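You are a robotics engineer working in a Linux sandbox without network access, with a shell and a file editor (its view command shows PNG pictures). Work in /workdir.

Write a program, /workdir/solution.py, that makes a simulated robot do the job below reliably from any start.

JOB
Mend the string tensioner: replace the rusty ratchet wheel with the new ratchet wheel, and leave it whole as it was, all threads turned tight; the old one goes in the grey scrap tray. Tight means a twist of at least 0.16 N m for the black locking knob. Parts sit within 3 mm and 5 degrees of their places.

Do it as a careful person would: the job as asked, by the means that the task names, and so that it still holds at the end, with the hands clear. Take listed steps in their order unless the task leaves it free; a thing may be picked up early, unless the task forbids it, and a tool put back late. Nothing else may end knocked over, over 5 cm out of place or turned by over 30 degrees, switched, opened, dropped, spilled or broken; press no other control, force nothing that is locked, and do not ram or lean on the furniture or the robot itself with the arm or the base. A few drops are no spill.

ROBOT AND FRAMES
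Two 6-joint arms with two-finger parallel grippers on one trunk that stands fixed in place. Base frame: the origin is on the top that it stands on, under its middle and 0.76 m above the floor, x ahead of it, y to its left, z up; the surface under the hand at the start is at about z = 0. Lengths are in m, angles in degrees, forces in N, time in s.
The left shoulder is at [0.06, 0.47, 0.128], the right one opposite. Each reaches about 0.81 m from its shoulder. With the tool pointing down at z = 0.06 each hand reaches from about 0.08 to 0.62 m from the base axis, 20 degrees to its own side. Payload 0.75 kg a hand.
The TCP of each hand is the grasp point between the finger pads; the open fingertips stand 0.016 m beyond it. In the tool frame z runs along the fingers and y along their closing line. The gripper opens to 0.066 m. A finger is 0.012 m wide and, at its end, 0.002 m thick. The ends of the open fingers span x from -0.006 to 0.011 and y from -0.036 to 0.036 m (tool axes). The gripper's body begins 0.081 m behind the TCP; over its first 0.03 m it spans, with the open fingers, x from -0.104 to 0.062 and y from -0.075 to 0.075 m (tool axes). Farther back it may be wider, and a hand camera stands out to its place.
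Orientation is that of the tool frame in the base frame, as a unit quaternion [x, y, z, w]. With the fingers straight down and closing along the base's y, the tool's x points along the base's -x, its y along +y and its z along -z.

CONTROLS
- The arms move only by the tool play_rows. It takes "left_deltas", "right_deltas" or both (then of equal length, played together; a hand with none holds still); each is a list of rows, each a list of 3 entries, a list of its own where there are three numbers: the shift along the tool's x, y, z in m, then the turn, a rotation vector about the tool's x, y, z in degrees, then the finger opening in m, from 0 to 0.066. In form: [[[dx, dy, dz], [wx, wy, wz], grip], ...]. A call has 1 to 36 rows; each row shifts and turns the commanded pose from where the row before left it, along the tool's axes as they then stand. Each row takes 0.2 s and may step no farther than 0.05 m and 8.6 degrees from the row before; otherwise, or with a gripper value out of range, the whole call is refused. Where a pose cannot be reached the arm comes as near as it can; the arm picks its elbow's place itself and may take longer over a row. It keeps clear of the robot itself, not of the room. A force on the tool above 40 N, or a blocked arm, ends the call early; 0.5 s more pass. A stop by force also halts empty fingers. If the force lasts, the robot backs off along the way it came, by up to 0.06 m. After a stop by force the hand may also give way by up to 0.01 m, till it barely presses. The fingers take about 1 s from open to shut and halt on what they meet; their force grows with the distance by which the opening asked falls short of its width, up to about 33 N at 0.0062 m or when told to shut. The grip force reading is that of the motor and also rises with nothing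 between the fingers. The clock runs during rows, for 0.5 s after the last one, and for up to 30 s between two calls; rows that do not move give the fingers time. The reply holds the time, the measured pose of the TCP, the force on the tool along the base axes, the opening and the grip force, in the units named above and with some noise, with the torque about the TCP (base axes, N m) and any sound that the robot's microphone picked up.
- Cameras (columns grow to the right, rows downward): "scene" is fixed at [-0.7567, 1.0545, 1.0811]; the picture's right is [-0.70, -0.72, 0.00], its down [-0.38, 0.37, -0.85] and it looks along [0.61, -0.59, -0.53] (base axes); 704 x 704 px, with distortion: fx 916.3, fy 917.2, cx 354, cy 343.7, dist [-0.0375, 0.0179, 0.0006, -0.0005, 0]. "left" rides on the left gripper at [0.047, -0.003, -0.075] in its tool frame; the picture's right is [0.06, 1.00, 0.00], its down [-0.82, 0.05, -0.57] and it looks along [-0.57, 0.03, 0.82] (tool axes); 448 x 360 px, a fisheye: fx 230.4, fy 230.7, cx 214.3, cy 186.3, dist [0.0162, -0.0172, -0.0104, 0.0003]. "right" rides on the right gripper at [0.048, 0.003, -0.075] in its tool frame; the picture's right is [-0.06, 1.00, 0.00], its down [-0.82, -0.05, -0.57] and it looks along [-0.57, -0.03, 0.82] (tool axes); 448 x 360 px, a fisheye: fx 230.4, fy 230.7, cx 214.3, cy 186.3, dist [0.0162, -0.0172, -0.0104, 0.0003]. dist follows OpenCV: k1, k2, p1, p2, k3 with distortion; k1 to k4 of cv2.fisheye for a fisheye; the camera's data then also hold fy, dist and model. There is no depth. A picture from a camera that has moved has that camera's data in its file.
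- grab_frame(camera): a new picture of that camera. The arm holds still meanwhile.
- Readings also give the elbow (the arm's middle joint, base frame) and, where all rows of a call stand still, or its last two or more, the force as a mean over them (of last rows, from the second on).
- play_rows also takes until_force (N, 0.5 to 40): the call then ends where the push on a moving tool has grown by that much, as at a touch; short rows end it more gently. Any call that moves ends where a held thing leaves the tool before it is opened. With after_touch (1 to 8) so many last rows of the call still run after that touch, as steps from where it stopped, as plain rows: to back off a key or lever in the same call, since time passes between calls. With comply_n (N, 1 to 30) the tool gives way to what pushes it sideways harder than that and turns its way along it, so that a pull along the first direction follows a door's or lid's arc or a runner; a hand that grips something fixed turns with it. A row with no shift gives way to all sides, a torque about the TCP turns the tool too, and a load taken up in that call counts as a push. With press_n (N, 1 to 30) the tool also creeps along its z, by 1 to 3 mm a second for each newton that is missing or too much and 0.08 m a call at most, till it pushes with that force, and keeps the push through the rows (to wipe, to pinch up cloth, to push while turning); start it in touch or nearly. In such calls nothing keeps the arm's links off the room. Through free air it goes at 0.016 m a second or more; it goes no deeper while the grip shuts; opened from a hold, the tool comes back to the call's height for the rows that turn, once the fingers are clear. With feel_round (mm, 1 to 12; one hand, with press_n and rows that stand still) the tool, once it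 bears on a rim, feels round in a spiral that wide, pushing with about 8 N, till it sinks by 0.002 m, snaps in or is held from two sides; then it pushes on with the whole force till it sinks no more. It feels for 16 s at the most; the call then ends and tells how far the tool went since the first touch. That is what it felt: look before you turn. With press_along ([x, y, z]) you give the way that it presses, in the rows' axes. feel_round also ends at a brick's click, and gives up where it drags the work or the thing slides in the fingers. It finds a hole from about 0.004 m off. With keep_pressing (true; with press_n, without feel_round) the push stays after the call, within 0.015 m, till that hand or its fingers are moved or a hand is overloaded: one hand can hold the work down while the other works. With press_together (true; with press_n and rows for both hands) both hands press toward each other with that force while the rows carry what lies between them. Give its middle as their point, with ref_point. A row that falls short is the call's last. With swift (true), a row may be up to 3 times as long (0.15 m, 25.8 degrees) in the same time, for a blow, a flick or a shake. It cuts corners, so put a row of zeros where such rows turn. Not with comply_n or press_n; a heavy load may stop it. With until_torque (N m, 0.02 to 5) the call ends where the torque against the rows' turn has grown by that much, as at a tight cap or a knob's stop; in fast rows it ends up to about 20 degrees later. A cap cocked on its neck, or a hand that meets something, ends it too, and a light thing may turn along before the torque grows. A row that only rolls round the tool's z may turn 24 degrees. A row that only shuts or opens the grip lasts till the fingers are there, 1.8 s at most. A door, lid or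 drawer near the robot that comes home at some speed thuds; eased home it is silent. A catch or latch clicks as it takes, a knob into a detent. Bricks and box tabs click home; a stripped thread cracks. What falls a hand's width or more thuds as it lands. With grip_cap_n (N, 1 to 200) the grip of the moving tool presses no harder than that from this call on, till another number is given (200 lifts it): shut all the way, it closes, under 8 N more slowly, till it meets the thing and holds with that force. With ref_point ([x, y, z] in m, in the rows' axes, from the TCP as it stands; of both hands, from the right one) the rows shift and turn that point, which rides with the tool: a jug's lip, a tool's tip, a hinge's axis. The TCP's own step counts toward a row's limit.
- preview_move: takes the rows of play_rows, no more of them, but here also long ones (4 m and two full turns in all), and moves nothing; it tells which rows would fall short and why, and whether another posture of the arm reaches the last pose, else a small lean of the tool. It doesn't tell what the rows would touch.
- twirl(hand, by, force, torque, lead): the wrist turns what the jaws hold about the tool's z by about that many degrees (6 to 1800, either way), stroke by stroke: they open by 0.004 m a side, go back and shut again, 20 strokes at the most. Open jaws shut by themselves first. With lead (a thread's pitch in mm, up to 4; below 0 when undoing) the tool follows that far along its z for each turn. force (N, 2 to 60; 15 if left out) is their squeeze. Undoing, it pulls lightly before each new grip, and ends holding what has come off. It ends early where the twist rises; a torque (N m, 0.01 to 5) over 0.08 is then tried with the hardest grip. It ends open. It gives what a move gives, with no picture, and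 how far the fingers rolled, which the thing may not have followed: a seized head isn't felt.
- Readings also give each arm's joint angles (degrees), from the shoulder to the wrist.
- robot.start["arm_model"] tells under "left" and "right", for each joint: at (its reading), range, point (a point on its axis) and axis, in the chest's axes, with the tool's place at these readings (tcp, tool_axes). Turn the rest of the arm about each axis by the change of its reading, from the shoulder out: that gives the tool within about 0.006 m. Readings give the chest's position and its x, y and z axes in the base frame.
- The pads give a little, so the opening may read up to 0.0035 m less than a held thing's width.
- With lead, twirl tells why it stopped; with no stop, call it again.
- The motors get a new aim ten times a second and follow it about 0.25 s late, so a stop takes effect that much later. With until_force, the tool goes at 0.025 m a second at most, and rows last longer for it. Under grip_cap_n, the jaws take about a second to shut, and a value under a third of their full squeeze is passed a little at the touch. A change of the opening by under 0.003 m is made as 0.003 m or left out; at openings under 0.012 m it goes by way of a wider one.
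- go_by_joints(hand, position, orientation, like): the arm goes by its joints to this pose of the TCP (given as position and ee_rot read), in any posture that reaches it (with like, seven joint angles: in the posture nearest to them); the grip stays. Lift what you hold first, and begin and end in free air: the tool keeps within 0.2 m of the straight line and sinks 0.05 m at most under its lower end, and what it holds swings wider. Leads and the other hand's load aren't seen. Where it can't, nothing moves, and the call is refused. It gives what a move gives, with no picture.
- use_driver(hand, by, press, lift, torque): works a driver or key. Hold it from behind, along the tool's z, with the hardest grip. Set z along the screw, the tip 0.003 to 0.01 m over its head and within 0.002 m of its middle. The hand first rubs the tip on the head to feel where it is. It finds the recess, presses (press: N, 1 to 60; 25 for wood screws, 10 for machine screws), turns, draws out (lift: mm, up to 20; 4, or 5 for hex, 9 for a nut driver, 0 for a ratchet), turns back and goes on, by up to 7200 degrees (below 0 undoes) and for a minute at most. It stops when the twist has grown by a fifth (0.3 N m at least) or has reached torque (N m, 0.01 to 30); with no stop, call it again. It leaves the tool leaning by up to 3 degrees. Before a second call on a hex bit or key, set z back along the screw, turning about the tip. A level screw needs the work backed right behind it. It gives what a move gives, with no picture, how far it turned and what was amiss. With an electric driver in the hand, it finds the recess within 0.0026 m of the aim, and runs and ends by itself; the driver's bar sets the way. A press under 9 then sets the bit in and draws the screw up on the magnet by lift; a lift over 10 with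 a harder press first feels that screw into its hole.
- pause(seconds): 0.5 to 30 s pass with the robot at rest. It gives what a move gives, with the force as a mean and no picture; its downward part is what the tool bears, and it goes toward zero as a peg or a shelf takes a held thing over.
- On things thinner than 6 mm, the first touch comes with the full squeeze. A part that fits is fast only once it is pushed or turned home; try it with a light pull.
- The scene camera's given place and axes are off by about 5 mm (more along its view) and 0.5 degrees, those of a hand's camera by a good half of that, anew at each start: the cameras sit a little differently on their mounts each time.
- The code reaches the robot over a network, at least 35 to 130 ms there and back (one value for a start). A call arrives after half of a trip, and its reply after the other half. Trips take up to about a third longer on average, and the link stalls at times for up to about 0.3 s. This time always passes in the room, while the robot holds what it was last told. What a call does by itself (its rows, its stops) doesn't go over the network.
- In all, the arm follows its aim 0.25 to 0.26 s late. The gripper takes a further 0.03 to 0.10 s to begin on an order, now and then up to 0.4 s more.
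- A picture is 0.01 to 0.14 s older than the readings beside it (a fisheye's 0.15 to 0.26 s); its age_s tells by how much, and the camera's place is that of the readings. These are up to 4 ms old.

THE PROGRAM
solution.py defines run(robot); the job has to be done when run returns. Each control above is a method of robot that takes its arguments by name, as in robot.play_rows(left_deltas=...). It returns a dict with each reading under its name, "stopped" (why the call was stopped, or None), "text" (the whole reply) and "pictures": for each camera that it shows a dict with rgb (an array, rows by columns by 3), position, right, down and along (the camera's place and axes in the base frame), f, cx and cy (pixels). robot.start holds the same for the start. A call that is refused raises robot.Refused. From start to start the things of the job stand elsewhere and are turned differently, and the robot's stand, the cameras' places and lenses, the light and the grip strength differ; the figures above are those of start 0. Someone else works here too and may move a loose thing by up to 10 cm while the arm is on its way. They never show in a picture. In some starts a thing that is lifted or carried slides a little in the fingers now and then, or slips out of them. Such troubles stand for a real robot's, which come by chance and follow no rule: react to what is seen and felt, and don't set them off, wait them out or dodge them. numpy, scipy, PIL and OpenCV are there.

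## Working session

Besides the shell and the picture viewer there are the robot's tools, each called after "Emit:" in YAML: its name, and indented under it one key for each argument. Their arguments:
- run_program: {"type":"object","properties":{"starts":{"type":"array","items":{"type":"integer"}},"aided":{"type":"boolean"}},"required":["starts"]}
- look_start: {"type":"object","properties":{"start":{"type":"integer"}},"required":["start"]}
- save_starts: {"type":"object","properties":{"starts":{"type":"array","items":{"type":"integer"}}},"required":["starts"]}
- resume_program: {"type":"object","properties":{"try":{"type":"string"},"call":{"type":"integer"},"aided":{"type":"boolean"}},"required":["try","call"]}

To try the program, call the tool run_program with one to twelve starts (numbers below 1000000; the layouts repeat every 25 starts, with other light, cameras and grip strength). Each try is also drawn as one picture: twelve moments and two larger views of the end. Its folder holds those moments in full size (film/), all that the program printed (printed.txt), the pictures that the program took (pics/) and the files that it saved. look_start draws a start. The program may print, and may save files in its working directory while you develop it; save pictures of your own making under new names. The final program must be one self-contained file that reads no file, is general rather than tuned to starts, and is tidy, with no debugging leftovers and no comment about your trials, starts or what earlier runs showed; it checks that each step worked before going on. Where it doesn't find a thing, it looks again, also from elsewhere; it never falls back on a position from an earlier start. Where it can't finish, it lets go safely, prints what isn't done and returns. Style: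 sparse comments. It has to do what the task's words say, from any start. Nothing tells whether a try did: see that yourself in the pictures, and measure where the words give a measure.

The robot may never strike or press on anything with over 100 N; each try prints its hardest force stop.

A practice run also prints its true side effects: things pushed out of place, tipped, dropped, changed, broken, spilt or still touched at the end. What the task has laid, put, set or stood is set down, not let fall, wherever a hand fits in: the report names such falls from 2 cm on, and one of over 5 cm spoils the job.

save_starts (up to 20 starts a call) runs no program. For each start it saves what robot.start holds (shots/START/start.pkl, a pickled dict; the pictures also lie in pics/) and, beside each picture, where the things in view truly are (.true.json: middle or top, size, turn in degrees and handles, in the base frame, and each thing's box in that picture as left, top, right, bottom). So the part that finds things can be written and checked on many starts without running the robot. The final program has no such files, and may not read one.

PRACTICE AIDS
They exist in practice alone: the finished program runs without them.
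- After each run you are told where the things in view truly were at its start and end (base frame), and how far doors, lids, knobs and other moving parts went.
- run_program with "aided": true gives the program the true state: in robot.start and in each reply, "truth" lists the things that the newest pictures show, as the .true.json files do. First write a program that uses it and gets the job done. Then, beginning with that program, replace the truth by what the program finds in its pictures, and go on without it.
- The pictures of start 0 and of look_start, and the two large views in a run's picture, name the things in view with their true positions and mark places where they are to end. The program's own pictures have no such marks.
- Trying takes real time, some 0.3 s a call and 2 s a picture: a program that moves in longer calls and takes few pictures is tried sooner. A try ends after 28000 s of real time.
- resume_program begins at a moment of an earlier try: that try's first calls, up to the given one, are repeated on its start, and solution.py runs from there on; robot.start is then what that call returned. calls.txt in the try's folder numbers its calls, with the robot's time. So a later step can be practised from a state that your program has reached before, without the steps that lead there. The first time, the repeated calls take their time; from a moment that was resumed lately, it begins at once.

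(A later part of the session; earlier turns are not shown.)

View /workdir/v/m0.png

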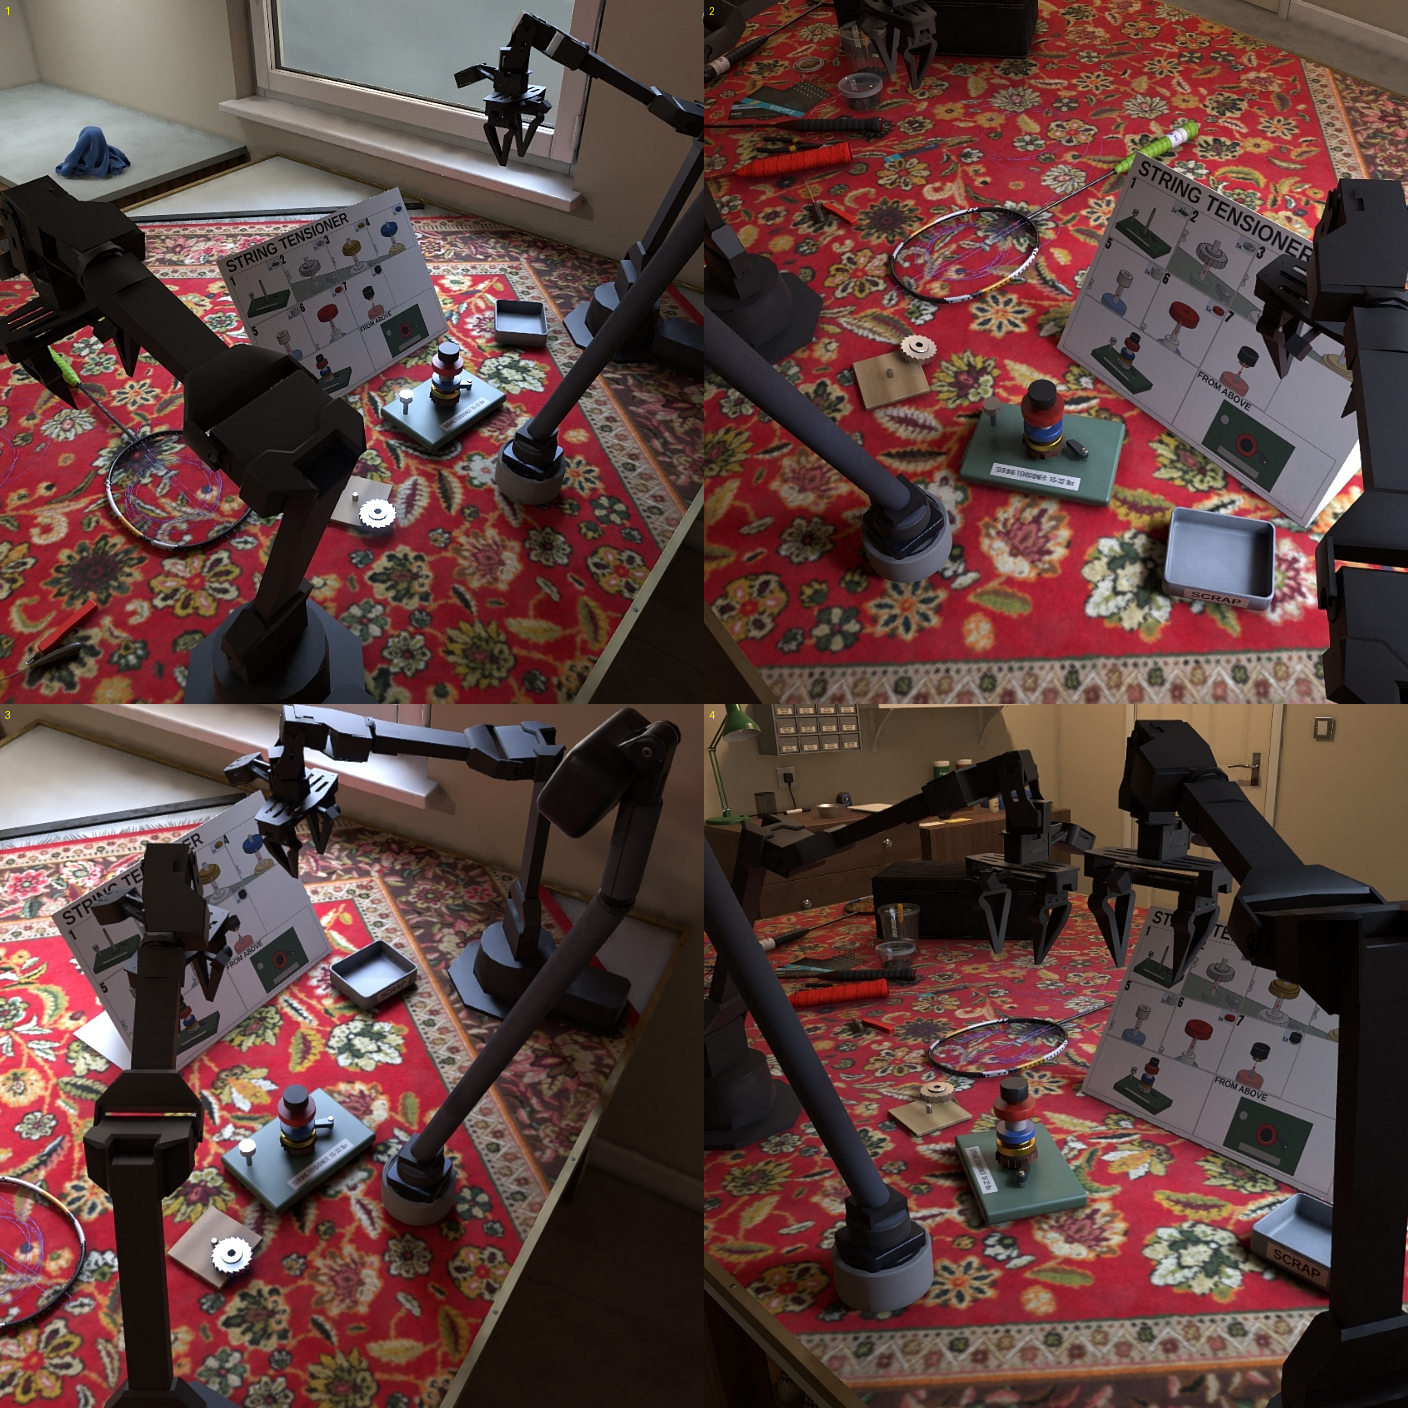

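View /workdir/v/m1.png

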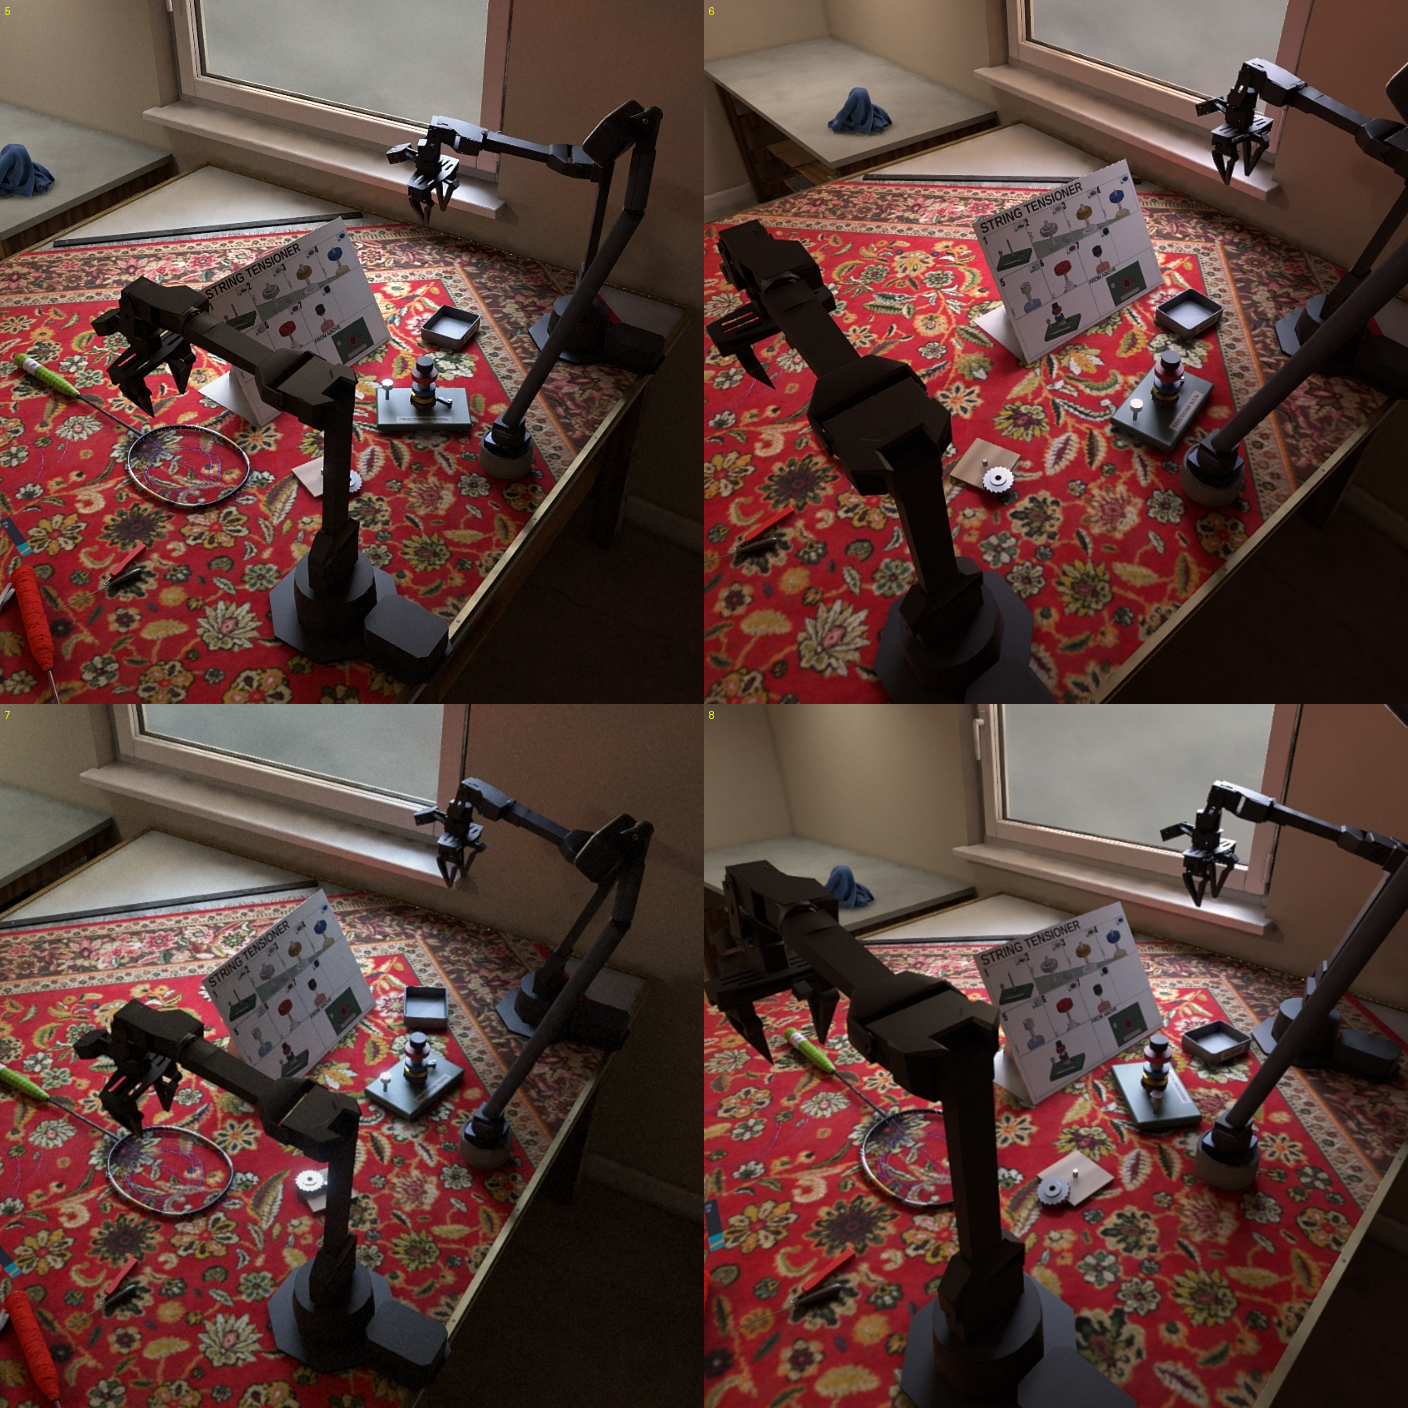

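```bash
cd /workdir; python3 -c "
import json
from PIL import Image, ImageDraw
W=Image.new('RGB',(1500,1500))
for s in range(25):
    t=json.load(open(f'shots/{s}/pics/000_scene.true.json'))['things']
    d={x['name']:x for x in t}
    b=d['new ratchet wheel']['box']; print(s,d['new ratchet wheel'])
    cx,cy=(b[0]+b[2])//2,(b[1]+b[3])//2
    im=Image.open(f'shots/{s}/pics/000_scene.png').crop((cx-50,cy-50,cx+50,cy+50)).resize((300,300),Image.LANCZOS); ImageDraw.Draw(im).text((5,5),str(s),fill='yellow')
    W.paste(im,((s%5)*300,(s//5)*300))
W.save('v/a.png')
W=Image.new('RGB',(1500,1500))
for s in range(25):
    t=json.load(open(f'shots/{s}/pics/000_scene.true.json'))['things']
    d={x['name']:x for x in t}
    b=d['blue drum half']['box']
    cx,cy=(b[0]+b[2])//2,(b[1]+b[3])//2
    im=Image.open(f'shots/{s}/pics/000_scene.png').crop((cx-75,cy-75,cx+75,cy+75)).resize((300,300),Image.LANCZOS); ImageDraw.Draw(im).text((5,5),str(s),fill='yellow')
    W.paste(im,((s%5)*300,(s//5)*300))
W.save('v/b.png')
"
```

```text
0 {'name': 'new ratchet wheel', 'centre': [0.217, 0.25, 0.016], 'size': [0.052, 0.052, 0.015], 'yaw': 8.0, 'tilt': 0, 'foot_top_z': [0.008, 0.023], 'box': [294, 467, 324, 491]}
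1 {'name': 'new ratchet wheel', 'centre': [0.123, 0.212, 0.015], 'size': [0.052, 0.052, 0.015], 'yaw': 118.0, 'tilt': 0, 'foot_top_z': [0.008, 0.023], 'box': [359, 499, 396, 533]}
2 {'name': 'new ratchet wheel', 'centre': [0.198, 0.234, 0.015], 'size': [0.052, 0.052, 0.015], 'yaw': 53.0, 'tilt': 17, 'foot_top_z': [-0.002, 0.031], 'box': [195, 335, 233, 365]}
3 {'name': 'new ratchet wheel', 'centre': [0.16, 0.214, 0.016], 'size': [0.052, 0.052, 0.015], 'yaw': -70.0, 'tilt': 0, 'foot_top_z': [0.008, 0.023], 'box': [211, 533, 253, 574]}
4 {'name': 'new ratchet wheel', 'centre': [0.297, 0.283, 0.015], 'size': [0.052, 0.052, 0.015], 'yaw': 126.0, 'tilt': 0, 'foot_top_z': [0.008, 0.023], 'box': [215, 378, 251, 400]}
5 {'name': 'new ratchet wheel', 'centre': [0.206, 0.23, 0.015], 'size': [0.052, 0.052, 0.015], 'yaw': -122.0, 'tilt': 17, 'foot_top_z': [-0.001, 0.03], 'box': [349, 470, 362, 495]}
6 {'name': 'new ratchet wheel', 'centre': [0.227, 0.272, 0.015], 'size': [0.052, 0.052, 0.015], 'yaw': -77.0, 'tilt': 0, 'foot_top_z': [0.008, 0.023], 'box': [278, 466, 311, 497]}
7 {'name': 'new ratchet wheel', 'centre': [0.241, 0.255, 0.016], 'size': [0.052, 0.052, 0.015], 'yaw': -43.0, 'tilt': 0, 'foot_top_z': [0.008, 0.023], 'box': [296, 466, 324, 491]}
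8 {'name': 'new ratchet wheel', 'centre': [0.17, 0.236, 0.014], 'size': [0.052, 0.052, 0.015], 'yaw': 33.0, 'tilt': 15, 'foot_top_z': [-0.003, 0.031], 'box': [332, 471, 366, 504]}
9 {'name': 'new ratchet wheel', 'centre': [0.218, 0.247, 0.015], 'size': [0.052, 0.052, 0.015], 'yaw': 39.0, 'tilt': 0, 'foot_top_z': [0.008, 0.023], 'box': [131, 357, 173, 391]}
10 {'name': 'new ratchet wheel', 'centre': [0.216, 0.254, 0.016], 'size': [0.052, 0.052, 0.015], 'yaw': 103.0, 'tilt': 0, 'foot_top_z': [0.008, 0.023], 'box': [150, 344, 187, 373]}
11 {'name': 'new ratchet wheel', 'centre': [0.245, 0.28, 0.014], 'size': [0.052, 0.052, 0.015], 'yaw': -2.0, 'tilt': 15, 'foot_top_z': [-0.002, 0.03], 'box': [138, 350, 178, 371]}
12 {'name': 'new ratchet wheel', 'centre': [0.151, 0.239, 0.016], 'size': [0.052, 0.052, 0.015], 'yaw': -132.0, 'tilt': 0, 'foot_top_z': [0.008, 0.023], 'box': [341, 484, 375, 515]}
13 {'name': 'new ratchet wheel', 'centre': [0.275, 0.186, 0.015], 'size': [0.052, 0.052, 0.015], 'yaw': 0.0, 'tilt': 0, 'foot_top_z': [0.008, 0.023], 'box': [202, 399, 243, 425]}
14 {'name': 'new ratchet wheel', 'centre': [0.292, 0.231, 0.015], 'size': [0.052, 0.052, 0.015], 'yaw': 58.0, 'tilt': 17, 'foot_top_z': [-0.002, 0.031], 'box': [277, 307, 314, 335]}
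15 {'name': 'new ratchet wheel', 'centre': [0.143, 0.269, 0.013], 'size': [0.052, 0.052, 0.015], 'yaw': 62.0, 'tilt': 14, 'foot_top_z': [-0.001, 0.028], 'box': [166, 348, 198, 372]}
16 {'name': 'new ratchet wheel', 'centre': [0.238, 0.144, 0.016], 'size': [0.052, 0.052, 0.015], 'yaw': -15.0, 'tilt': 0, 'foot_top_z': [0.008, 0.023], 'box': [292, 460, 322, 484]}
17 {'name': 'new ratchet wheel', 'centre': [0.295, 0.156, 0.014], 'size': [0.052, 0.052, 0.015], 'yaw': 71.0, 'tilt': 16, 'foot_top_z': [-0.003, 0.031], 'box': [302, 473, 334, 492]}
18 {'name': 'new ratchet wheel', 'centre': [0.286, 0.18, 0.015], 'size': [0.052, 0.052, 0.015], 'yaw': 177.0, 'tilt': 0, 'foot_top_z': [0.008, 0.023], 'box': [129, 538, 175, 584]}
19 {'name': 'new ratchet wheel', 'centre': [0.275, 0.28, 0.016], 'size': [0.052, 0.052, 0.015], 'yaw': 35.0, 'tilt': 0, 'foot_top_z': [0.008, 0.023], 'box': [213, 313, 253, 342]}
20 {'name': 'new ratchet wheel', 'centre': [0.242, 0.274, 0.015], 'size': [0.052, 0.052, 0.015], 'yaw': 38.0, 'tilt': 0, 'foot_top_z': [0.008, 0.023], 'box': [187, 501, 223, 535]}
21 {'name': 'new ratchet wheel', 'centre': [0.208, 0.231, 0.015], 'size': [0.052, 0.052, 0.015], 'yaw': -77.0, 'tilt': 0, 'foot_top_z': [0.008, 0.023], 'box': [222, 347, 261, 376]}
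22 {'name': 'new ratchet wheel', 'centre': [0.198, 0.281, 0.016], 'size': [0.052, 0.052, 0.015], 'yaw': -96.0, 'tilt': 0, 'foot_top_z': [0.008, 0.023], 'box': [114, 582, 162, 629]}
23 {'name': 'new ratchet wheel', 'centre': [0.292, 0.233, 0.015], 'size': [0.052, 0.052, 0.015], 'yaw': 13.0, 'tilt': 0, 'foot_top_z': [0.008, 0.023], 'box': [278, 426, 300, 444]}
24 {'name': 'new ratchet wheel', 'centre': [0.223, 0.224, 0.016], 'size': [0.052, 0.052, 0.015], 'yaw': -82.0, 'tilt': 0, 'foot_top_z': [0.008, 0.023], 'box': [279, 500, 311, 531]}
```

View /workdir/v/a.png

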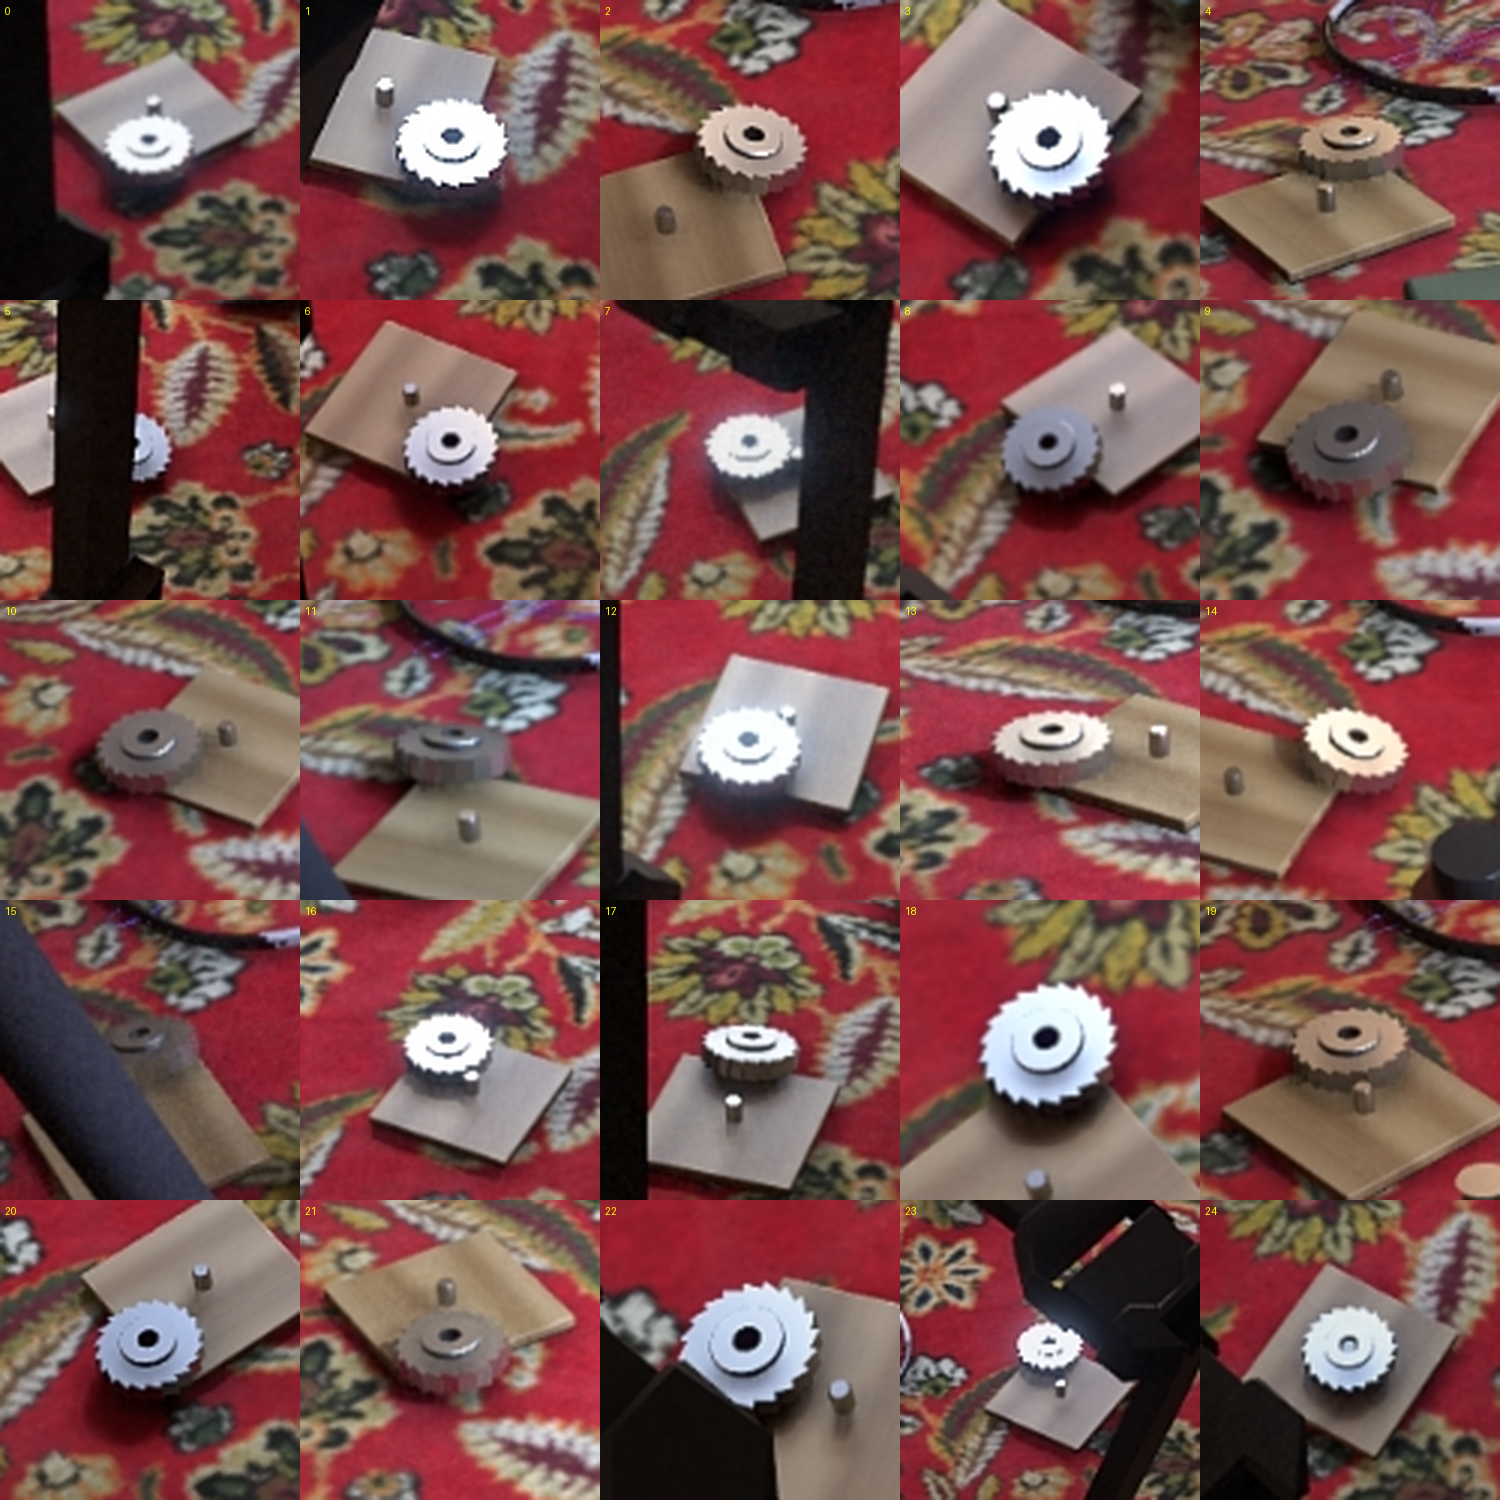

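View /workdir/v/b.png

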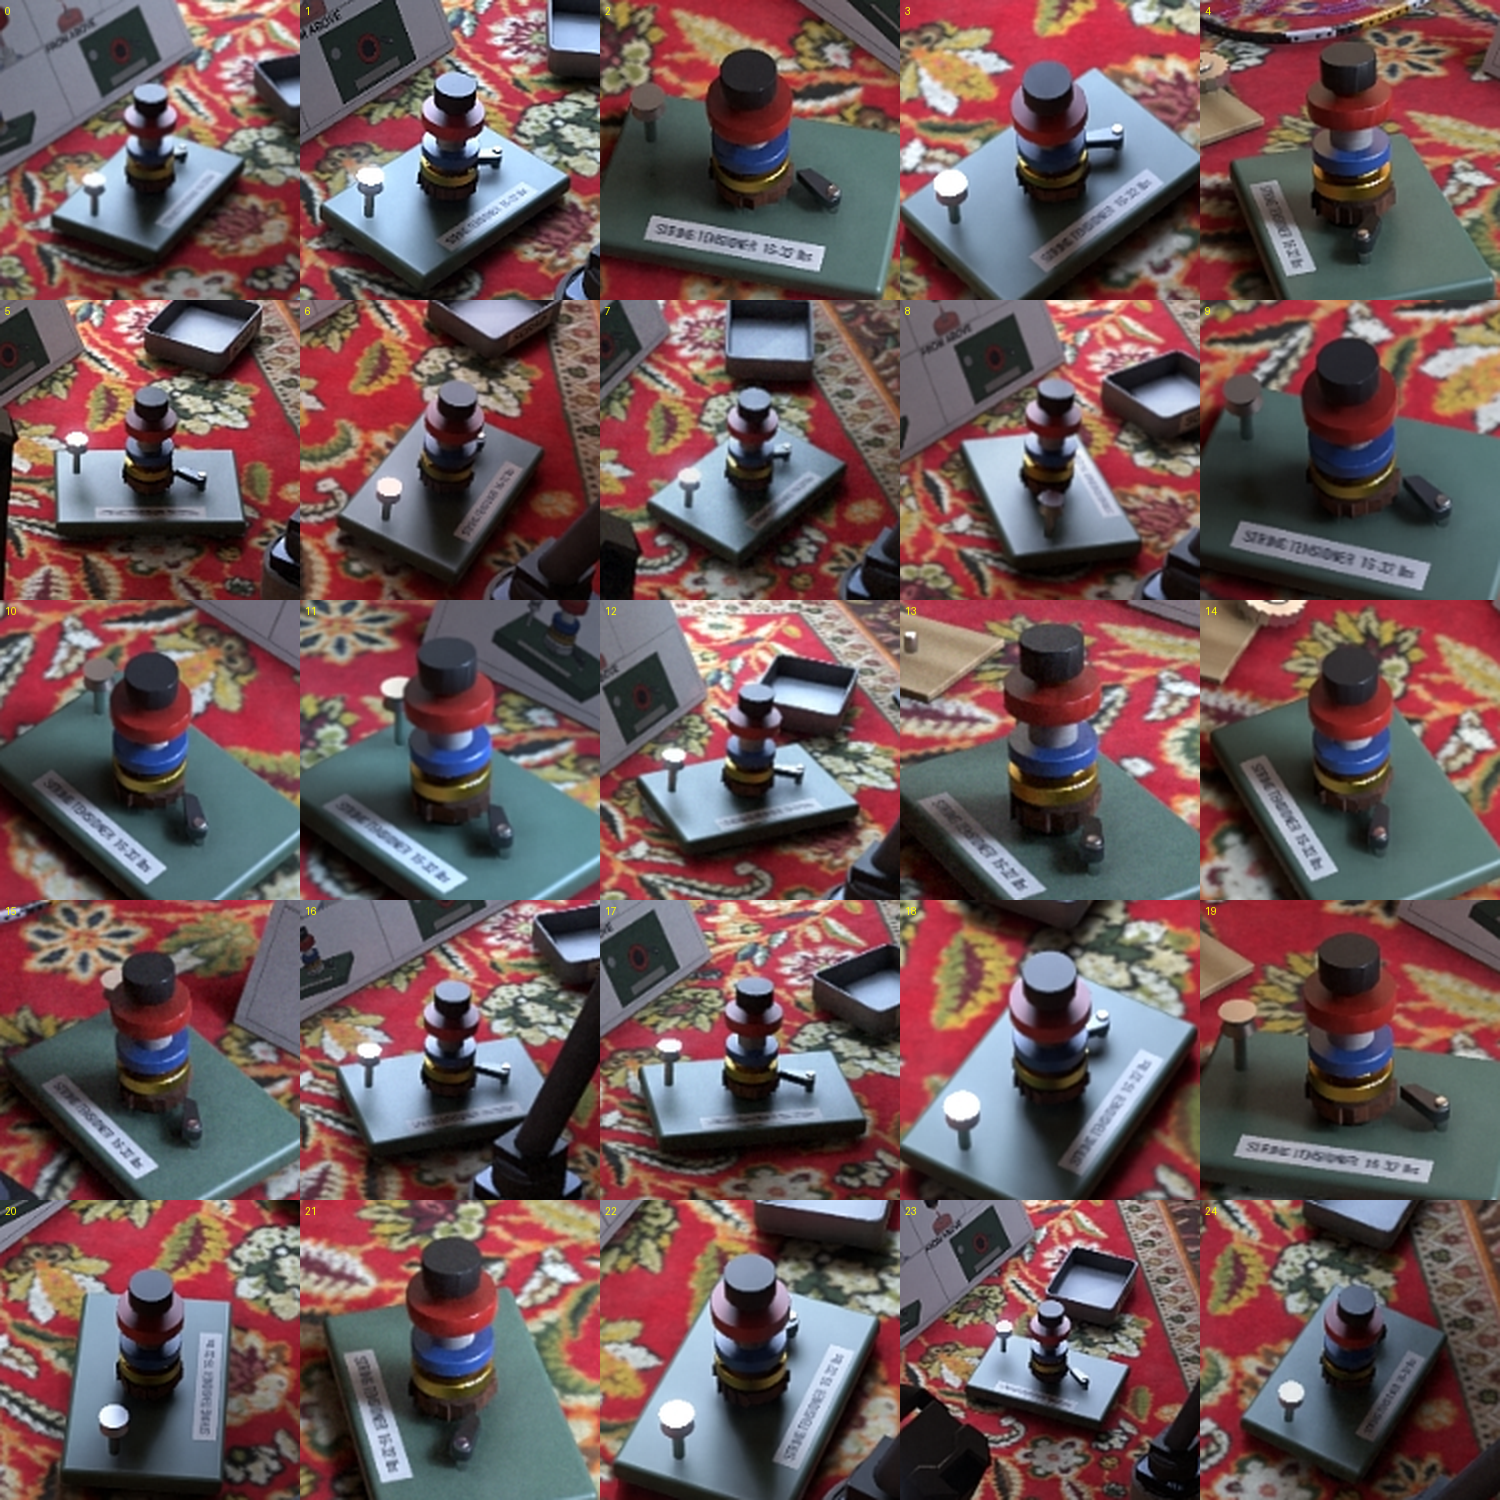

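```bash
cd /workdir; cat > solution.py <<'EOF'
import numpy as np, pickle, time, os
from scipy.spatial.transform import Rotation as Rot

LOG=[]
def down(yaw):
    return Rot.from_euler('z',yaw,degrees=True).as_matrix()@np.diag([-1.,1,-1])
class Arm:
    def __init__(s,robot,side):
        s.robot,s.side=robot,side
        s.r=robot.start
        s.cp,s.cR=s.pose()
        s.g=0.066
    def pose(s):
        return np.array(s.r[s.side+'_position']),Rot.from_quat(s.r[s.side+'_ee_rot']).as_matrix()
    def rows(s,p,R,step=0.03,n=None):
        rv=Rot.from_matrix(s.cR.T@R).as_rotvec()
        n=n or int(max(1,np.ceil(np.linalg.norm(p-s.cp)/step),np.ceil(np.degrees(np.linalg.norm(rv))/8)))
        out=[];Rc=s.cR
        for i in range(n):
            out.append([(Rc.T@(p-s.cp)/n).tolist(),np.degrees(rv/n).tolist(),s.g])
            Rc=Rc@Rot.from_rotvec(rv/n).as_matrix()
        return out
    def go(s,p,R,step=0.03,**k):
        p=np.array(p,float)
        t=time.time()
        s.r=s.robot.play_rows(**{s.side+'_deltas':s.rows(p,R,step)},**k)
        s.cp,s.cR=p,R
        LOG.append(s.r)
        q,Q=s.pose()
        print('t',s.r['time'],'real %.1f'%(time.time()-t),'cmd',p.round(4),'err',((q-p)*1000).round(1),np.degrees(Rot.from_matrix(Q@R.T).as_rotvec()).round(2),s.r[s.side+'_wrist_force'],s.r['stopped'],list(s.r['pictures']))
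def run(robot):
    print(os.getcwd(), os.cpu_count())
    T={x['name']:x for x in robot.start['truth']} if isinstance(robot.start['truth'],list) else robot.start['truth']
    print(str(T)[:300])
    c=np.array(T['black locking knob']['centre'])
    a=Arm(robot,'right')
    yaw=np.degrees(np.arctan2(c[1]+0.47,c[0]-0.06))
    R=down(yaw)
    a.go([0.25,-0.3,0.28],down(yaw/2))
    print(a.r['text'])
    a.go([c[0],c[1],0.25],R)
    r=robot.grab_frame(camera='right');LOG.append(r);print(r['text'],list(r))
    a.go([c[0],c[1],0.18],R)
    LOG.append(robot.grab_frame(camera='right'))
    LOG.append(robot.grab_frame(camera='scene'))
    p=a.cp.copy()
    for ax in range(3):
        for sg in (1,-1,-1,1):
            for i in range(4):
                p=p+np.eye(3)[ax]*0.002*sg
                a.go(p,R)
    r=robot.pause(seconds=2);print(r['text'])
    pickle.dump(LOG,open('log.pkl','wb'))
EOF
```

```text
(no output)
```

Emit:
run_program:
  starts: [0]
  aided: true

```text
start 0: the program ran to its end; ended at 50 s after 55 calls; force stops 0; side effects: none; picture: runs/003_start0/film.png
truly, at the start (base frame, m): tensioner base middle [0.29, -0.054, 0.061], turned -76.0 degrees; new ratchet wheel middle [0.217, 0.25, 0.016], turned 8.0 degrees; brass drum half middle [0.29, -0.054, 0.052], turned -76.0 degrees; blue drum half middle [0.29, -0.054, 0.066], turned -76.0 degrees; white nylon collar middle [0.29, -0.054, 0.081], turned -76.0 degrees; red hand wheel middle [0.29, -0.054, 0.098], turned -76.0 degrees; black locking knob middle [0.29, -0.054, 0.12], turned -76.0 degrees; rusty ratchet wheel middle [0.29, -0.054, 0.038], turned -76.0 degrees; winder scrap top [0.295, -0.33, 0.004], turned -114.0 degrees; string hook middle [0.403, 0.603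, 0.006], turned 96.0 degrees; stringing awl middle [0.396, 0.667, 0.006], turned 70.0 degrees; grey scrap tray middle [0.295, -0.33, 0.016], turned -114.0 degrees; purple racket string middle [0.64, 0.457, 0.001]; spare part board middle [0.244, 0.222, 0.01], turned -98.0 degrees; torn-off packet strip middle [0.614, 0.664, 0.0], its own corners [[0.663, 0.64, 0.0], [0.669, 0.658, 0.0], [0.565, 0.688, 0.0], [0.56, 0.67, 0.0]], 100% lying open; clipper lever middle [0.508, 0.772, 0.013], turned to -0.0 degrees (shut 0.0, open 16.0)
truly, at the end (base frame, m): tensioner base middle [0.29, -0.054, 0.061], turned -76.0 degrees; new ratchet wheel middle [0.217, 0.25, 0.016], turned 8.0 degrees; brass drum half middle [0.29, -0.054, 0.052], turned -76.0 degrees; blue drum half middle [0.29, -0.054, 0.066], turned -76.0 degrees; white nylon collar middle [0.29, -0.054, 0.081], turned -76.0 degrees; red hand wheel middle [0.29, -0.054, 0.098], turned -76.0 degrees; black locking knob middle [0.29, -0.054, 0.12], turned -76.0 degrees; rusty ratchet wheel middle [0.29, -0.054, 0.038], turned -76.0 degrees; winder scrap top [0.295, -0.33, 0.004], turned -114.0 degrees; tensioner leaflet middle [0.536, -0.09, 0.133], turned -85.0 degrees; string hook middle [0.403, 0.603, 0.006], turned 96.0 degrees; stringing awl middle [0.396, 0.667, 0.006], turned 70.0 degrees; grey scrap tray middle [0.295, -0.33, 0.016], turned -114.0 degrees; spare part board middle [0.244, 0.222, 0.01], turned -98.0 degrees; purple racket string middle [0.64, 0.457, 0.001]; torn-off packet strip middle [0.614, 0.664, 0.0], its own corners [[0.663, 0.64, 0.0], [0.669, 0.658, 0.0], [0.565, 0.688, 0.0], [0.56, 0.67, 0.0]], 100% lying open
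truly, parts that move: clipper lever turns from 0 (shut) to 16 (open) degrees: -0 at the start, -0 to -0 on the way, -0 at the end
.8 -1.8 -4.9] [-0.85 -0.37 -0.14] [-5.2, -9.7, -4.2] None []
t 35.1 real 0.8 cmd [ 0.29  -0.054  0.184] err [ 0.4 -2.  -6.1] [-0.91 -0.27 -0.14] [-4.1, -7.9, -3.8] None []
t 35.9 real 1.1 cmd [ 0.29  -0.054  0.186] err [ 0.7 -1.8 -6. ] [-0.85 -0.37 -0.14] [-3.0, -6.8, -3.1] None []
t 36.8 real 0.7 cmd [ 0.29  -0.054  0.188] err [ 0.4 -2.  -5.9] [-0.91 -0.27 -0.14] [-3.9, -8.1, -4.1] None []
t 37.6 real 0.7 cmd [ 0.29  -0.054  0.186] err [ 0.5 -1.4 -3.2] [-0.85 -0.37 -0.14] [-0.9, -3.6, -1.7] None []
t 38.5 real 1.6 cmd [ 0.29  -0.054  0.184] err [ 0.5 -1.  -1.2] [-0.75 -0.31 -0.14] [1.4, -0.5, 2.4] None []
t 39.3 real 0.7 cmd [ 0.29  -0.054  0.182] err [ 1.2 -0.2  0.3] [-0.53 -0.45 -0.14] [1.3, 3.1, 3.9] None []
t 40.1 real 0.7 cmd [ 0.29  -0.054  0.18 ] err [ 0.7 -0.6 -1.7] [-0.69 -0.41 -0.14] [2.8, 3.9, 3.4] None []
t 40.9 real 0.8 cmd [ 0.29  -0.054  0.178] err [ 0.7 -0.7 -2. ] [-0.69 -0.41 -0.14] [2.7, 4.0, 3.6] None []
t 41.8 real 0.8 cmd [ 0.29  -0.054  0.176] err [ 0.7 -0.5 -2.2] [-0.69 -0.41 -0.14] [2.8, 4.3, 3.8] None []
t 42.7 real 0.7 cmd [ 0.29  -0.054  0.174] err [ 0.8 -0.2 -1.4] [-0.53 -0.45 -0.04] [2.9, 4.2, 3.7] None []
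t 43.5 real 1.6 cmd [ 0.29  -0.054  0.172] err [ 0.8 -0.1 -1.2] [-0.53 -0.45 -0.04] [2.6, 4.3, 4.3] None []
t 44.4 real 0.7 cmd [ 0.29  -0.054  0.174] err [ 0.7 -0.1 -3.4] [-0.53 -0.45 -0.04] [-1.1, -2.7, 0.3] None []
t 45.2 real 0.7 cmd [ 0.29  -0.054  0.176] err [ 0.2 -0.8 -5.5] [-0.85 -0.37 -0.04] [-3.2, -6.9, -2.7] None []
t 46.1 real 0.7 cmd [ 0.29  -0.054  0.178] err [ 0.2 -1.3 -6. ] [-0.91 -0.27 -0.04] [-4.3, -8.5, -3.8] None []
t 46.9 real 0.7 cmd [ 0.29  -0.054  0.18 ] err [-0.2 -1.7 -6.7] [-1.12 -0.13 -0.04] [-3.2, -7.7, -4.8] None []
time: 49.6
left_position: [0.3963, 0.4706, 0.2807]
left_ee_rot: [0.002, 1.0, 0.001, -0.007]
left_wrist_force: [-0.2, 0.0, -0.8]
left_mean force: [-0.28, 0.14, 0.02]
left_ft_torque: [-0.04, 0.0, 0.01]
left_gripper_width: 0.0659
left_grip_force: 0.1
left_joint angles: [0.0, -3.1, 0.0, 83.6, -0.1, 100.3, -0.3]
left_elbow: [0.1031, 0.47, 0.431]
right_position: [0.2902, -0.055, 0.1746]
right_ee_rot: [-0.508, 0.862, -0.008, -0.002]
right_wrist_force: [-3.0, -7.6, -3.5]
right_mean force: [-4.17, -7.7, -4.03]
right_ft_torque: [0.17, -0.09, 0.04]
right_gripper_width: 0.0659
right_grip_force: 0.1
right_joint angles: [61.3, 24.1, 0.0, 66.5, -0.7, 90.1, 0.3]
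right_elbow: [0.145, -0.315, 0.3769]
chest position: [-0.0001, 0.0, 0.1279]
chest axes: [[1.0, 0.0, 0.0], [0.0, 1.0, 0.0], [0.0, 0.0, 1.0]]
```

```bash
cd /workdir; ls runs/003_start0 runs/003_start0/pics; cat runs/003_start0/printed.txt | cut -c1-220 | head -90; head -5 runs/003_start0/calls.txt | cut -c1-200
```

```text
runs/003_start0:
calls.txt
film
film.png
log.pkl
pics
printed.txt
solution.py

runs/003_start0/pics:
000_left.json
000_left.png
000_right.json
000_right.png
000_scene.json
000_scene.png
003_right.json
003_right.png
006_right.json
006_right.png
007_scene.json
007_scene.png
/workdir/runs/003_start0 2
{'tensioner base': {'name': 'tensioner base', 'centre': [0.29, -0.054, 0.061], 'size': [0.19, 0.124, 0.121], 'yaw': -76.0, 'tilt': 0, 'foot_top_z': [0.0, 0.121]}, 'new ratchet wheel': {'name': 'new ratchet wheel', 'centr
t 2.0 real 2.4 cmd [ 0.25 -0.3   0.28] err [ 1.8  0.9 -2.4] [-1.04  0.31 -0.04] [5.4, 4.1, 5.2] None []
time: 2.0
left_position: [0.3966, 0.4709, 0.2809]
left_ee_rot: [0.002, 1.0, 0.001, -0.005]
left_wrist_force: [-1.8, 0.5, -1.4]
left_ft_torque: [-0.05, -0.18, 0.0]
left_gripper_width: 0.0659
left_grip_force: 0.0
left_joint angles: [-0.1, -3.2, 0.0, 83.6, -0.1, 100.1, -0.4]
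left_elbow: [0.1031, 0.47, 0.431]
right_position: [0.2518, -0.2991, 0.2776]
right_ee_rot: [-0.263, 0.965, -0.008, -0.005]
right_wrist_force: [5.4, 4.1, 5.2]
right_ft_torque: [-0.11, 0.23, 0.04]
right_gripper_width: 0.0659
right_grip_force: 0.1
right_joint angles: [42.1, -18.1, 0.0, 99.4, -0.5, 99.6, 11.5]
right_elbow: [0.0331, -0.4942, 0.4319]
right joints allow a turn about the tool's z of: [160.0, -180.0]
chest position: [-0.0001, 0.0, 0.1279]
chest axes: [[1.0, 0.0, 0.0], [0.0, 1.0, 0.0], [0.0, 0.0, 1.0]]
t 4.7 real 2.6 cmd [ 0.29  -0.054  0.25 ] err [ 0.6 -1.4 -0.4] [-0.59 -0.35 -0.55] [-4.9, -10.7, -6.3] None []
taken ['stopped', 'text', 'taken', 'truth', 'pictures']
t 6.0 real 1.3 cmd [ 0.29  -0.054  0.18 ] err [  1.6   1.4 -16.2] [-2.3   0.51 -0.24] [7.1, 12.0, 1.7] None []
t 7.2 real 0.8 cmd [ 0.292 -0.054  0.18 ] err [ -0.5   1.1 -16.3] [-2.24  0.41 -0.24] [1.3, 3.2, -2.4] None []
t 8.0 real 0.8 cmd [ 0.294 -0.054  0.18 ] err [ -0.9   0.5 -16. ] [-2.14  0.47 -0.14] [0.5, 2.3, -1.8] None []
t 8.8 real 0.7 cmd [ 0.296 -0.054  0.18 ] err [ -0.9  -0.1 -14.8] [-2.02  0.27 -0.14] [-3.2, -3.0, -4.0] None []
t 9.7 real 0.9 cmd [ 0.298 -0.054  0.18 ] err [ -0.8   0.  -12.9] [-1.71  0.19 -0.14] [-2.8, -4.6, -5.1] None []
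t 10.5 real 0.8 cmd [ 0.296 -0.054  0.18 ] err [  1.2   0.1 -12.6] [-1.65  0.09 -0.14] [1.0, 1.3, -2.2] None []
t 11.3 real 0.7 cmd [ 0.294 -0.054  0.18 ] err [  2.4   0.4 -12.4] [-1.65  0.09  0.02] [4.6, 6.7, 0.2] None []
t 12.2 real 1.6 cmd [ 0.292 -0.054  0.18 ] err [  2.3   0.9 -13.3] [-1.71  0.19 -0.14] [5.9, 10.5, 2.4] None []
t 13.0 real 0.6 cmd [ 0.29  -0.054  0.18 ] err [  3.1   0.9 -14.3] [-1.87  0.23 -0.14] [7.5, 10.5, 3.4] None []
t 13.9 real 0.7 cmd [ 0.288 -0.054  0.18 ] err [  2.1   0.9 -16.7] [-2.3   0.51 -0.14] [6.8, 12.1, 3.0] None []
t 14.7 real 0.6 cmd [ 0.286 -0.054  0.18 ] err [  1.9   1.6 -16.8] [-2.3   0.51 -0.14] [7.4, 11.7, 3.4] None []
t 15.6 real 0.6 cmd [ 0.284 -0.054  0.18 ] err [  1.6   0.9 -16.4] [-2.24  0.41 -0.08] [7.3, 12.6, 1.6] None []
t 16.4 real 0.6 cmd [ 0.282 -0.054  0.18 ] err [  1.8   1.  -16.7] [-2.24  0.41 -0.08] [6.1, 11.6, 2.8] None []
t 17.2 real 1.4 cmd [ 0.284 -0.054  0.18 ] err [ -0.5   1.1 -16.8] [-2.24  0.41 -0.08] [3.7, 8.4, 0.2] None []
t 18.1 real 0.6 cmd [ 0.286 -0.054  0.18 ] err [ -2.2   0.9 -16.6] [-2.24  0.41 -0.14] [2.1, 4.4, -2.0] None []
t 18.9 real 0.5 cmd [ 0.288 -0.054  0.18 ] err [ -2.8   0.  -16. ] [-2.24  0.41 -0.14] [-1.9, -1.0, -4.3] None []
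t 19.7 real 0.5 cmd [ 0.29  -0.054  0.18 ] err [ -1.7  -0.2 -13.9] [-1.87  0.23 -0.14] [-2.6, -2.5, -3.3] None []
t 20.6 real 0.6 cmd [ 0.29  -0.052  0.18 ] err [ -1.   -1.1 -10.7] [-1.55  0.15 -0.14] [-2.2, -5.3, -3.7] None []
t 21.4 real 0.6 cmd [ 0.29 -0.05  0.18] err [-0.1 -1.1 -5.9] [-1.06 -0.23 -0.14] [-4.8, -8.2, -4.1] None []
t 22.2 real 0.6 cmd [ 0.29  -0.048  0.18 ] err [ 0.6 -1.6 -2.5] [-0.63 -0.51 -0.14] [-4.7, -10.9, -5.1] None []
t 23.1 real 1.4 cmd [ 0.29  -0.046  0.18 ] err [ 1.2 -1.7 -1.7] [-0.63 -0.51 -0.14] [-5.8, -10.6, -3.8] None []
t 23.9 real 0.5 cmd [ 0.29  -0.048  0.18 ] err [ 1.2  0.4 -1.7] [-0.53 -0.45 -0.14] [1.4, 1.1, 1.3] None []
t 24.8 real 0.6 cmd [ 0.29 -0.05  0.18] err [ 0.5  1.6 -3.9] [-0.85 -0.37 -0.04] [1.9, 5.4, 3.2] None []
t 25.7 real 0.7 cmd [ 0.29  -0.052  0.18 ] err [-0.4  1.9 -7.9] [-1.28 -0.09 -0.04] [3.8, 7.8, 4.2] None []
t 26.5 real 0.7 cmd [ 0.29  -0.054  0.18 ] err [ -0.6   1.8 -11.4] [-1.71  0.19 -0.14] [5.5, 10.5, 2.9] None []
t 27.4 real 0.7 cmd [ 0.29  -0.056  0.18 ] err [ -0.1   2.2 -14.1] [-2.02  0.27 -0.14] [5.6, 11.7, 3.4] None []
t 28.3 real 1.7 cmd [ 0.29  -0.058  0.18 ] err [ -0.9   2.  -15.9] [-2.24  0.41 -0.14] [5.9, 13.3, 2.0] None []
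t 29.2 real 0.9 cmd [ 0.29 -0.06  0.18] err [ -0.1   2.1 -15.9] [-2.24  0.41 -0.14] [6.5, 12.7, 2.5] None []
t 30.0 real 0.8 cmd [ 0.29  -0.062  0.18 ] err [ -0.8   1.2 -15.9] [-2.24  0.41 -0.14] [6.4, 12.9, 2.1] None []
t 30.9 real 0.7 cmd [ 0.29 -0.06  0.18] err [ -0.7  -1.  -15.8] [-2.08  0.37 -0.14] [-0.6, -1.0, -4.0] None []
t 31.7 real 0.7 cmd [ 0.29  -0.058  0.18 ] err [  0.2  -2.  -13.7] [-1.87  0.23 -0.14] [-1.8, -3.4, -5.4] None []
t 32.6 real 0.8 cmd [ 0.29  -0.056  0.18 ] err [ 0.8 -1.5 -8.4] [-1.28 -0.09 -0.14] [-3.2, -6.6, -5.4] None []
t 33.4 real 1.7 cmd [ 0.29  -0.054  0.18 ] err [ 0.3 -2.4 -6.5] [-1.06 -0.23 -0.14] [-5.0, -8.1, -4.8] None []
t 34.3 real 0.7 cmd [ 0.29  -0.054  0.182] err [ 0.8 -1.8 -4.9] [-0.85 -0.37 -0.14] [-5.2, -9.7, -4.2] None []
t 35.1 real 0.8 cmd [ 0.29  -0.054  0.184] err [ 0.4 -2.  -6.1] [-0.91 -0.27 -0.14] [-4.1, -7.9, -3.8] None []
t 35.9 real 1.1 cmd [ 0.29  -0.054  0.186] err [ 0.7 -1.8 -6. ] [-0.85 -0.37 -0.14] [-3.0, -6.8, -3.1] None []
t 36.8 real 0.7 cmd [ 0.29  -0.054  0.188] err [ 0.4 -2.  -5.9] [-0.91 -0.27 -0.14] [-3.9, -8.1, -4.1] None []
t 37.6 real 0.7 cmd [ 0.29  -0.054  0.186] err [ 0.5 -1.4 -3.2] [-0.85 -0.37 -0.14] [-0.9, -3.6, -1.7] None []
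t 38.5 real 1.6 cmd [ 0.29  -0.054  0.184] err [ 0.5 -1.  -1.2] [-0.75 -0.31 -0.14] [1.4, -0.5, 2.4] None []
t 39.3 real 0.7 cmd [ 0.29  -0.054  0.182] err [ 1.2 -0.2  0.3] [-0.53 -0.45 -0.14] [1.3, 3.1, 3.9] None []
t 40.1 real 0.7 cmd [ 0.29  -0.054  0.18 ] err [ 0.7 -0.6 -1.7] [-0.69 -0.41 -0.14] [2.8, 3.9, 3.4] None []
t 40.9 real 0.8 cmd [ 0.29  -0.054  0.178] err [ 0.7 -0.7 -2. ] [-0.69 -0.41 -0.14] [2.7, 4.0, 3.6] None []
t 41.8 real 0.8 cmd [ 0.29  -0.054  0.176] err [ 0.7 -0.5 -2.2] [-0.69 -0.41 -0.14] [2.8, 4.3, 3.8] None []
t 42.7 real 0.7 cmd [ 0.29  -0.054  0.174] err [ 0.8 -0.2 -1.4] [-0.53 -0.45 -0.04] [2.9, 4.2, 3.7] None []
t 43.5 real 1.6 cmd [ 0.29  -0.054  0.172] err [ 0.8 -0.1 -1.2] [-0.53 -0.45 -0.04] [2.6, 4.3, 4.3] None []
t 44.4 real 0.7 cmd [ 0.29  -0.054  0.174] err [ 0.7 -0.1 -3.4] [-0.53 -0.45 -0.04] [-1.1, -2.7, 0.3] None []
t 45.2 real 0.7 cmd [ 0.29  -0.054  0.176] err [ 0.2 -0.8 -5.5] [-0.85 -0.37 -0.04] [-3.2, -6.9, -2.7] None []
t 46.1 real 0.7 cmd [ 0.29  -0.054  0.178] err [ 0.2 -1.3 -6. ] [-0.91 -0.27 -0.04] [-4.3, -8.5, -3.8] None []
t 46.9 real 0.7 cmd [ 0.29  -0.054  0.18 ] err [-0.2 -1.7 -6.7] [-1.12 -0.13 -0.04] [-3.2, -7.7, -4.8] None []
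time: 49.6
left_position: [0.3963, 0.4706, 0.2807]
left_ee_rot: [0.002, 1.0, 0.001, -0.007]
left_wrist_force: [-0.2, 0.0, -0.8]
left_mean force: [-0.28, 0.14, 0.02]
left_ft_torque: [-0.04, 0.0, 0.01]
left_gripper_width: 0.0659
left_grip_force: 0.1
left_joint angles: [0.0, -3.1, 0.0, 83.6, -0.1, 100.3, -0.3]
left_elbow: [0.1031, 0.47, 0.431]
right_position: [0.2902, -0.055, 0.1746]
right_ee_rot: [-0.508, 0.862, -0.008, -0.002]
right_wrist_force: [-3.0, -7.6, -3.5]
right_mean force: [-4.17, -7.7, -4.03]
right_ft_torque: [0.17, -0.09, 0.04]
right_gripper_width: 0.0659
1 2.0 s play_rows
2 4.7 s play_rows
3 4.8 s grab_frame
4 6.0 s play_rows
5 6.2 s grab_frame
```

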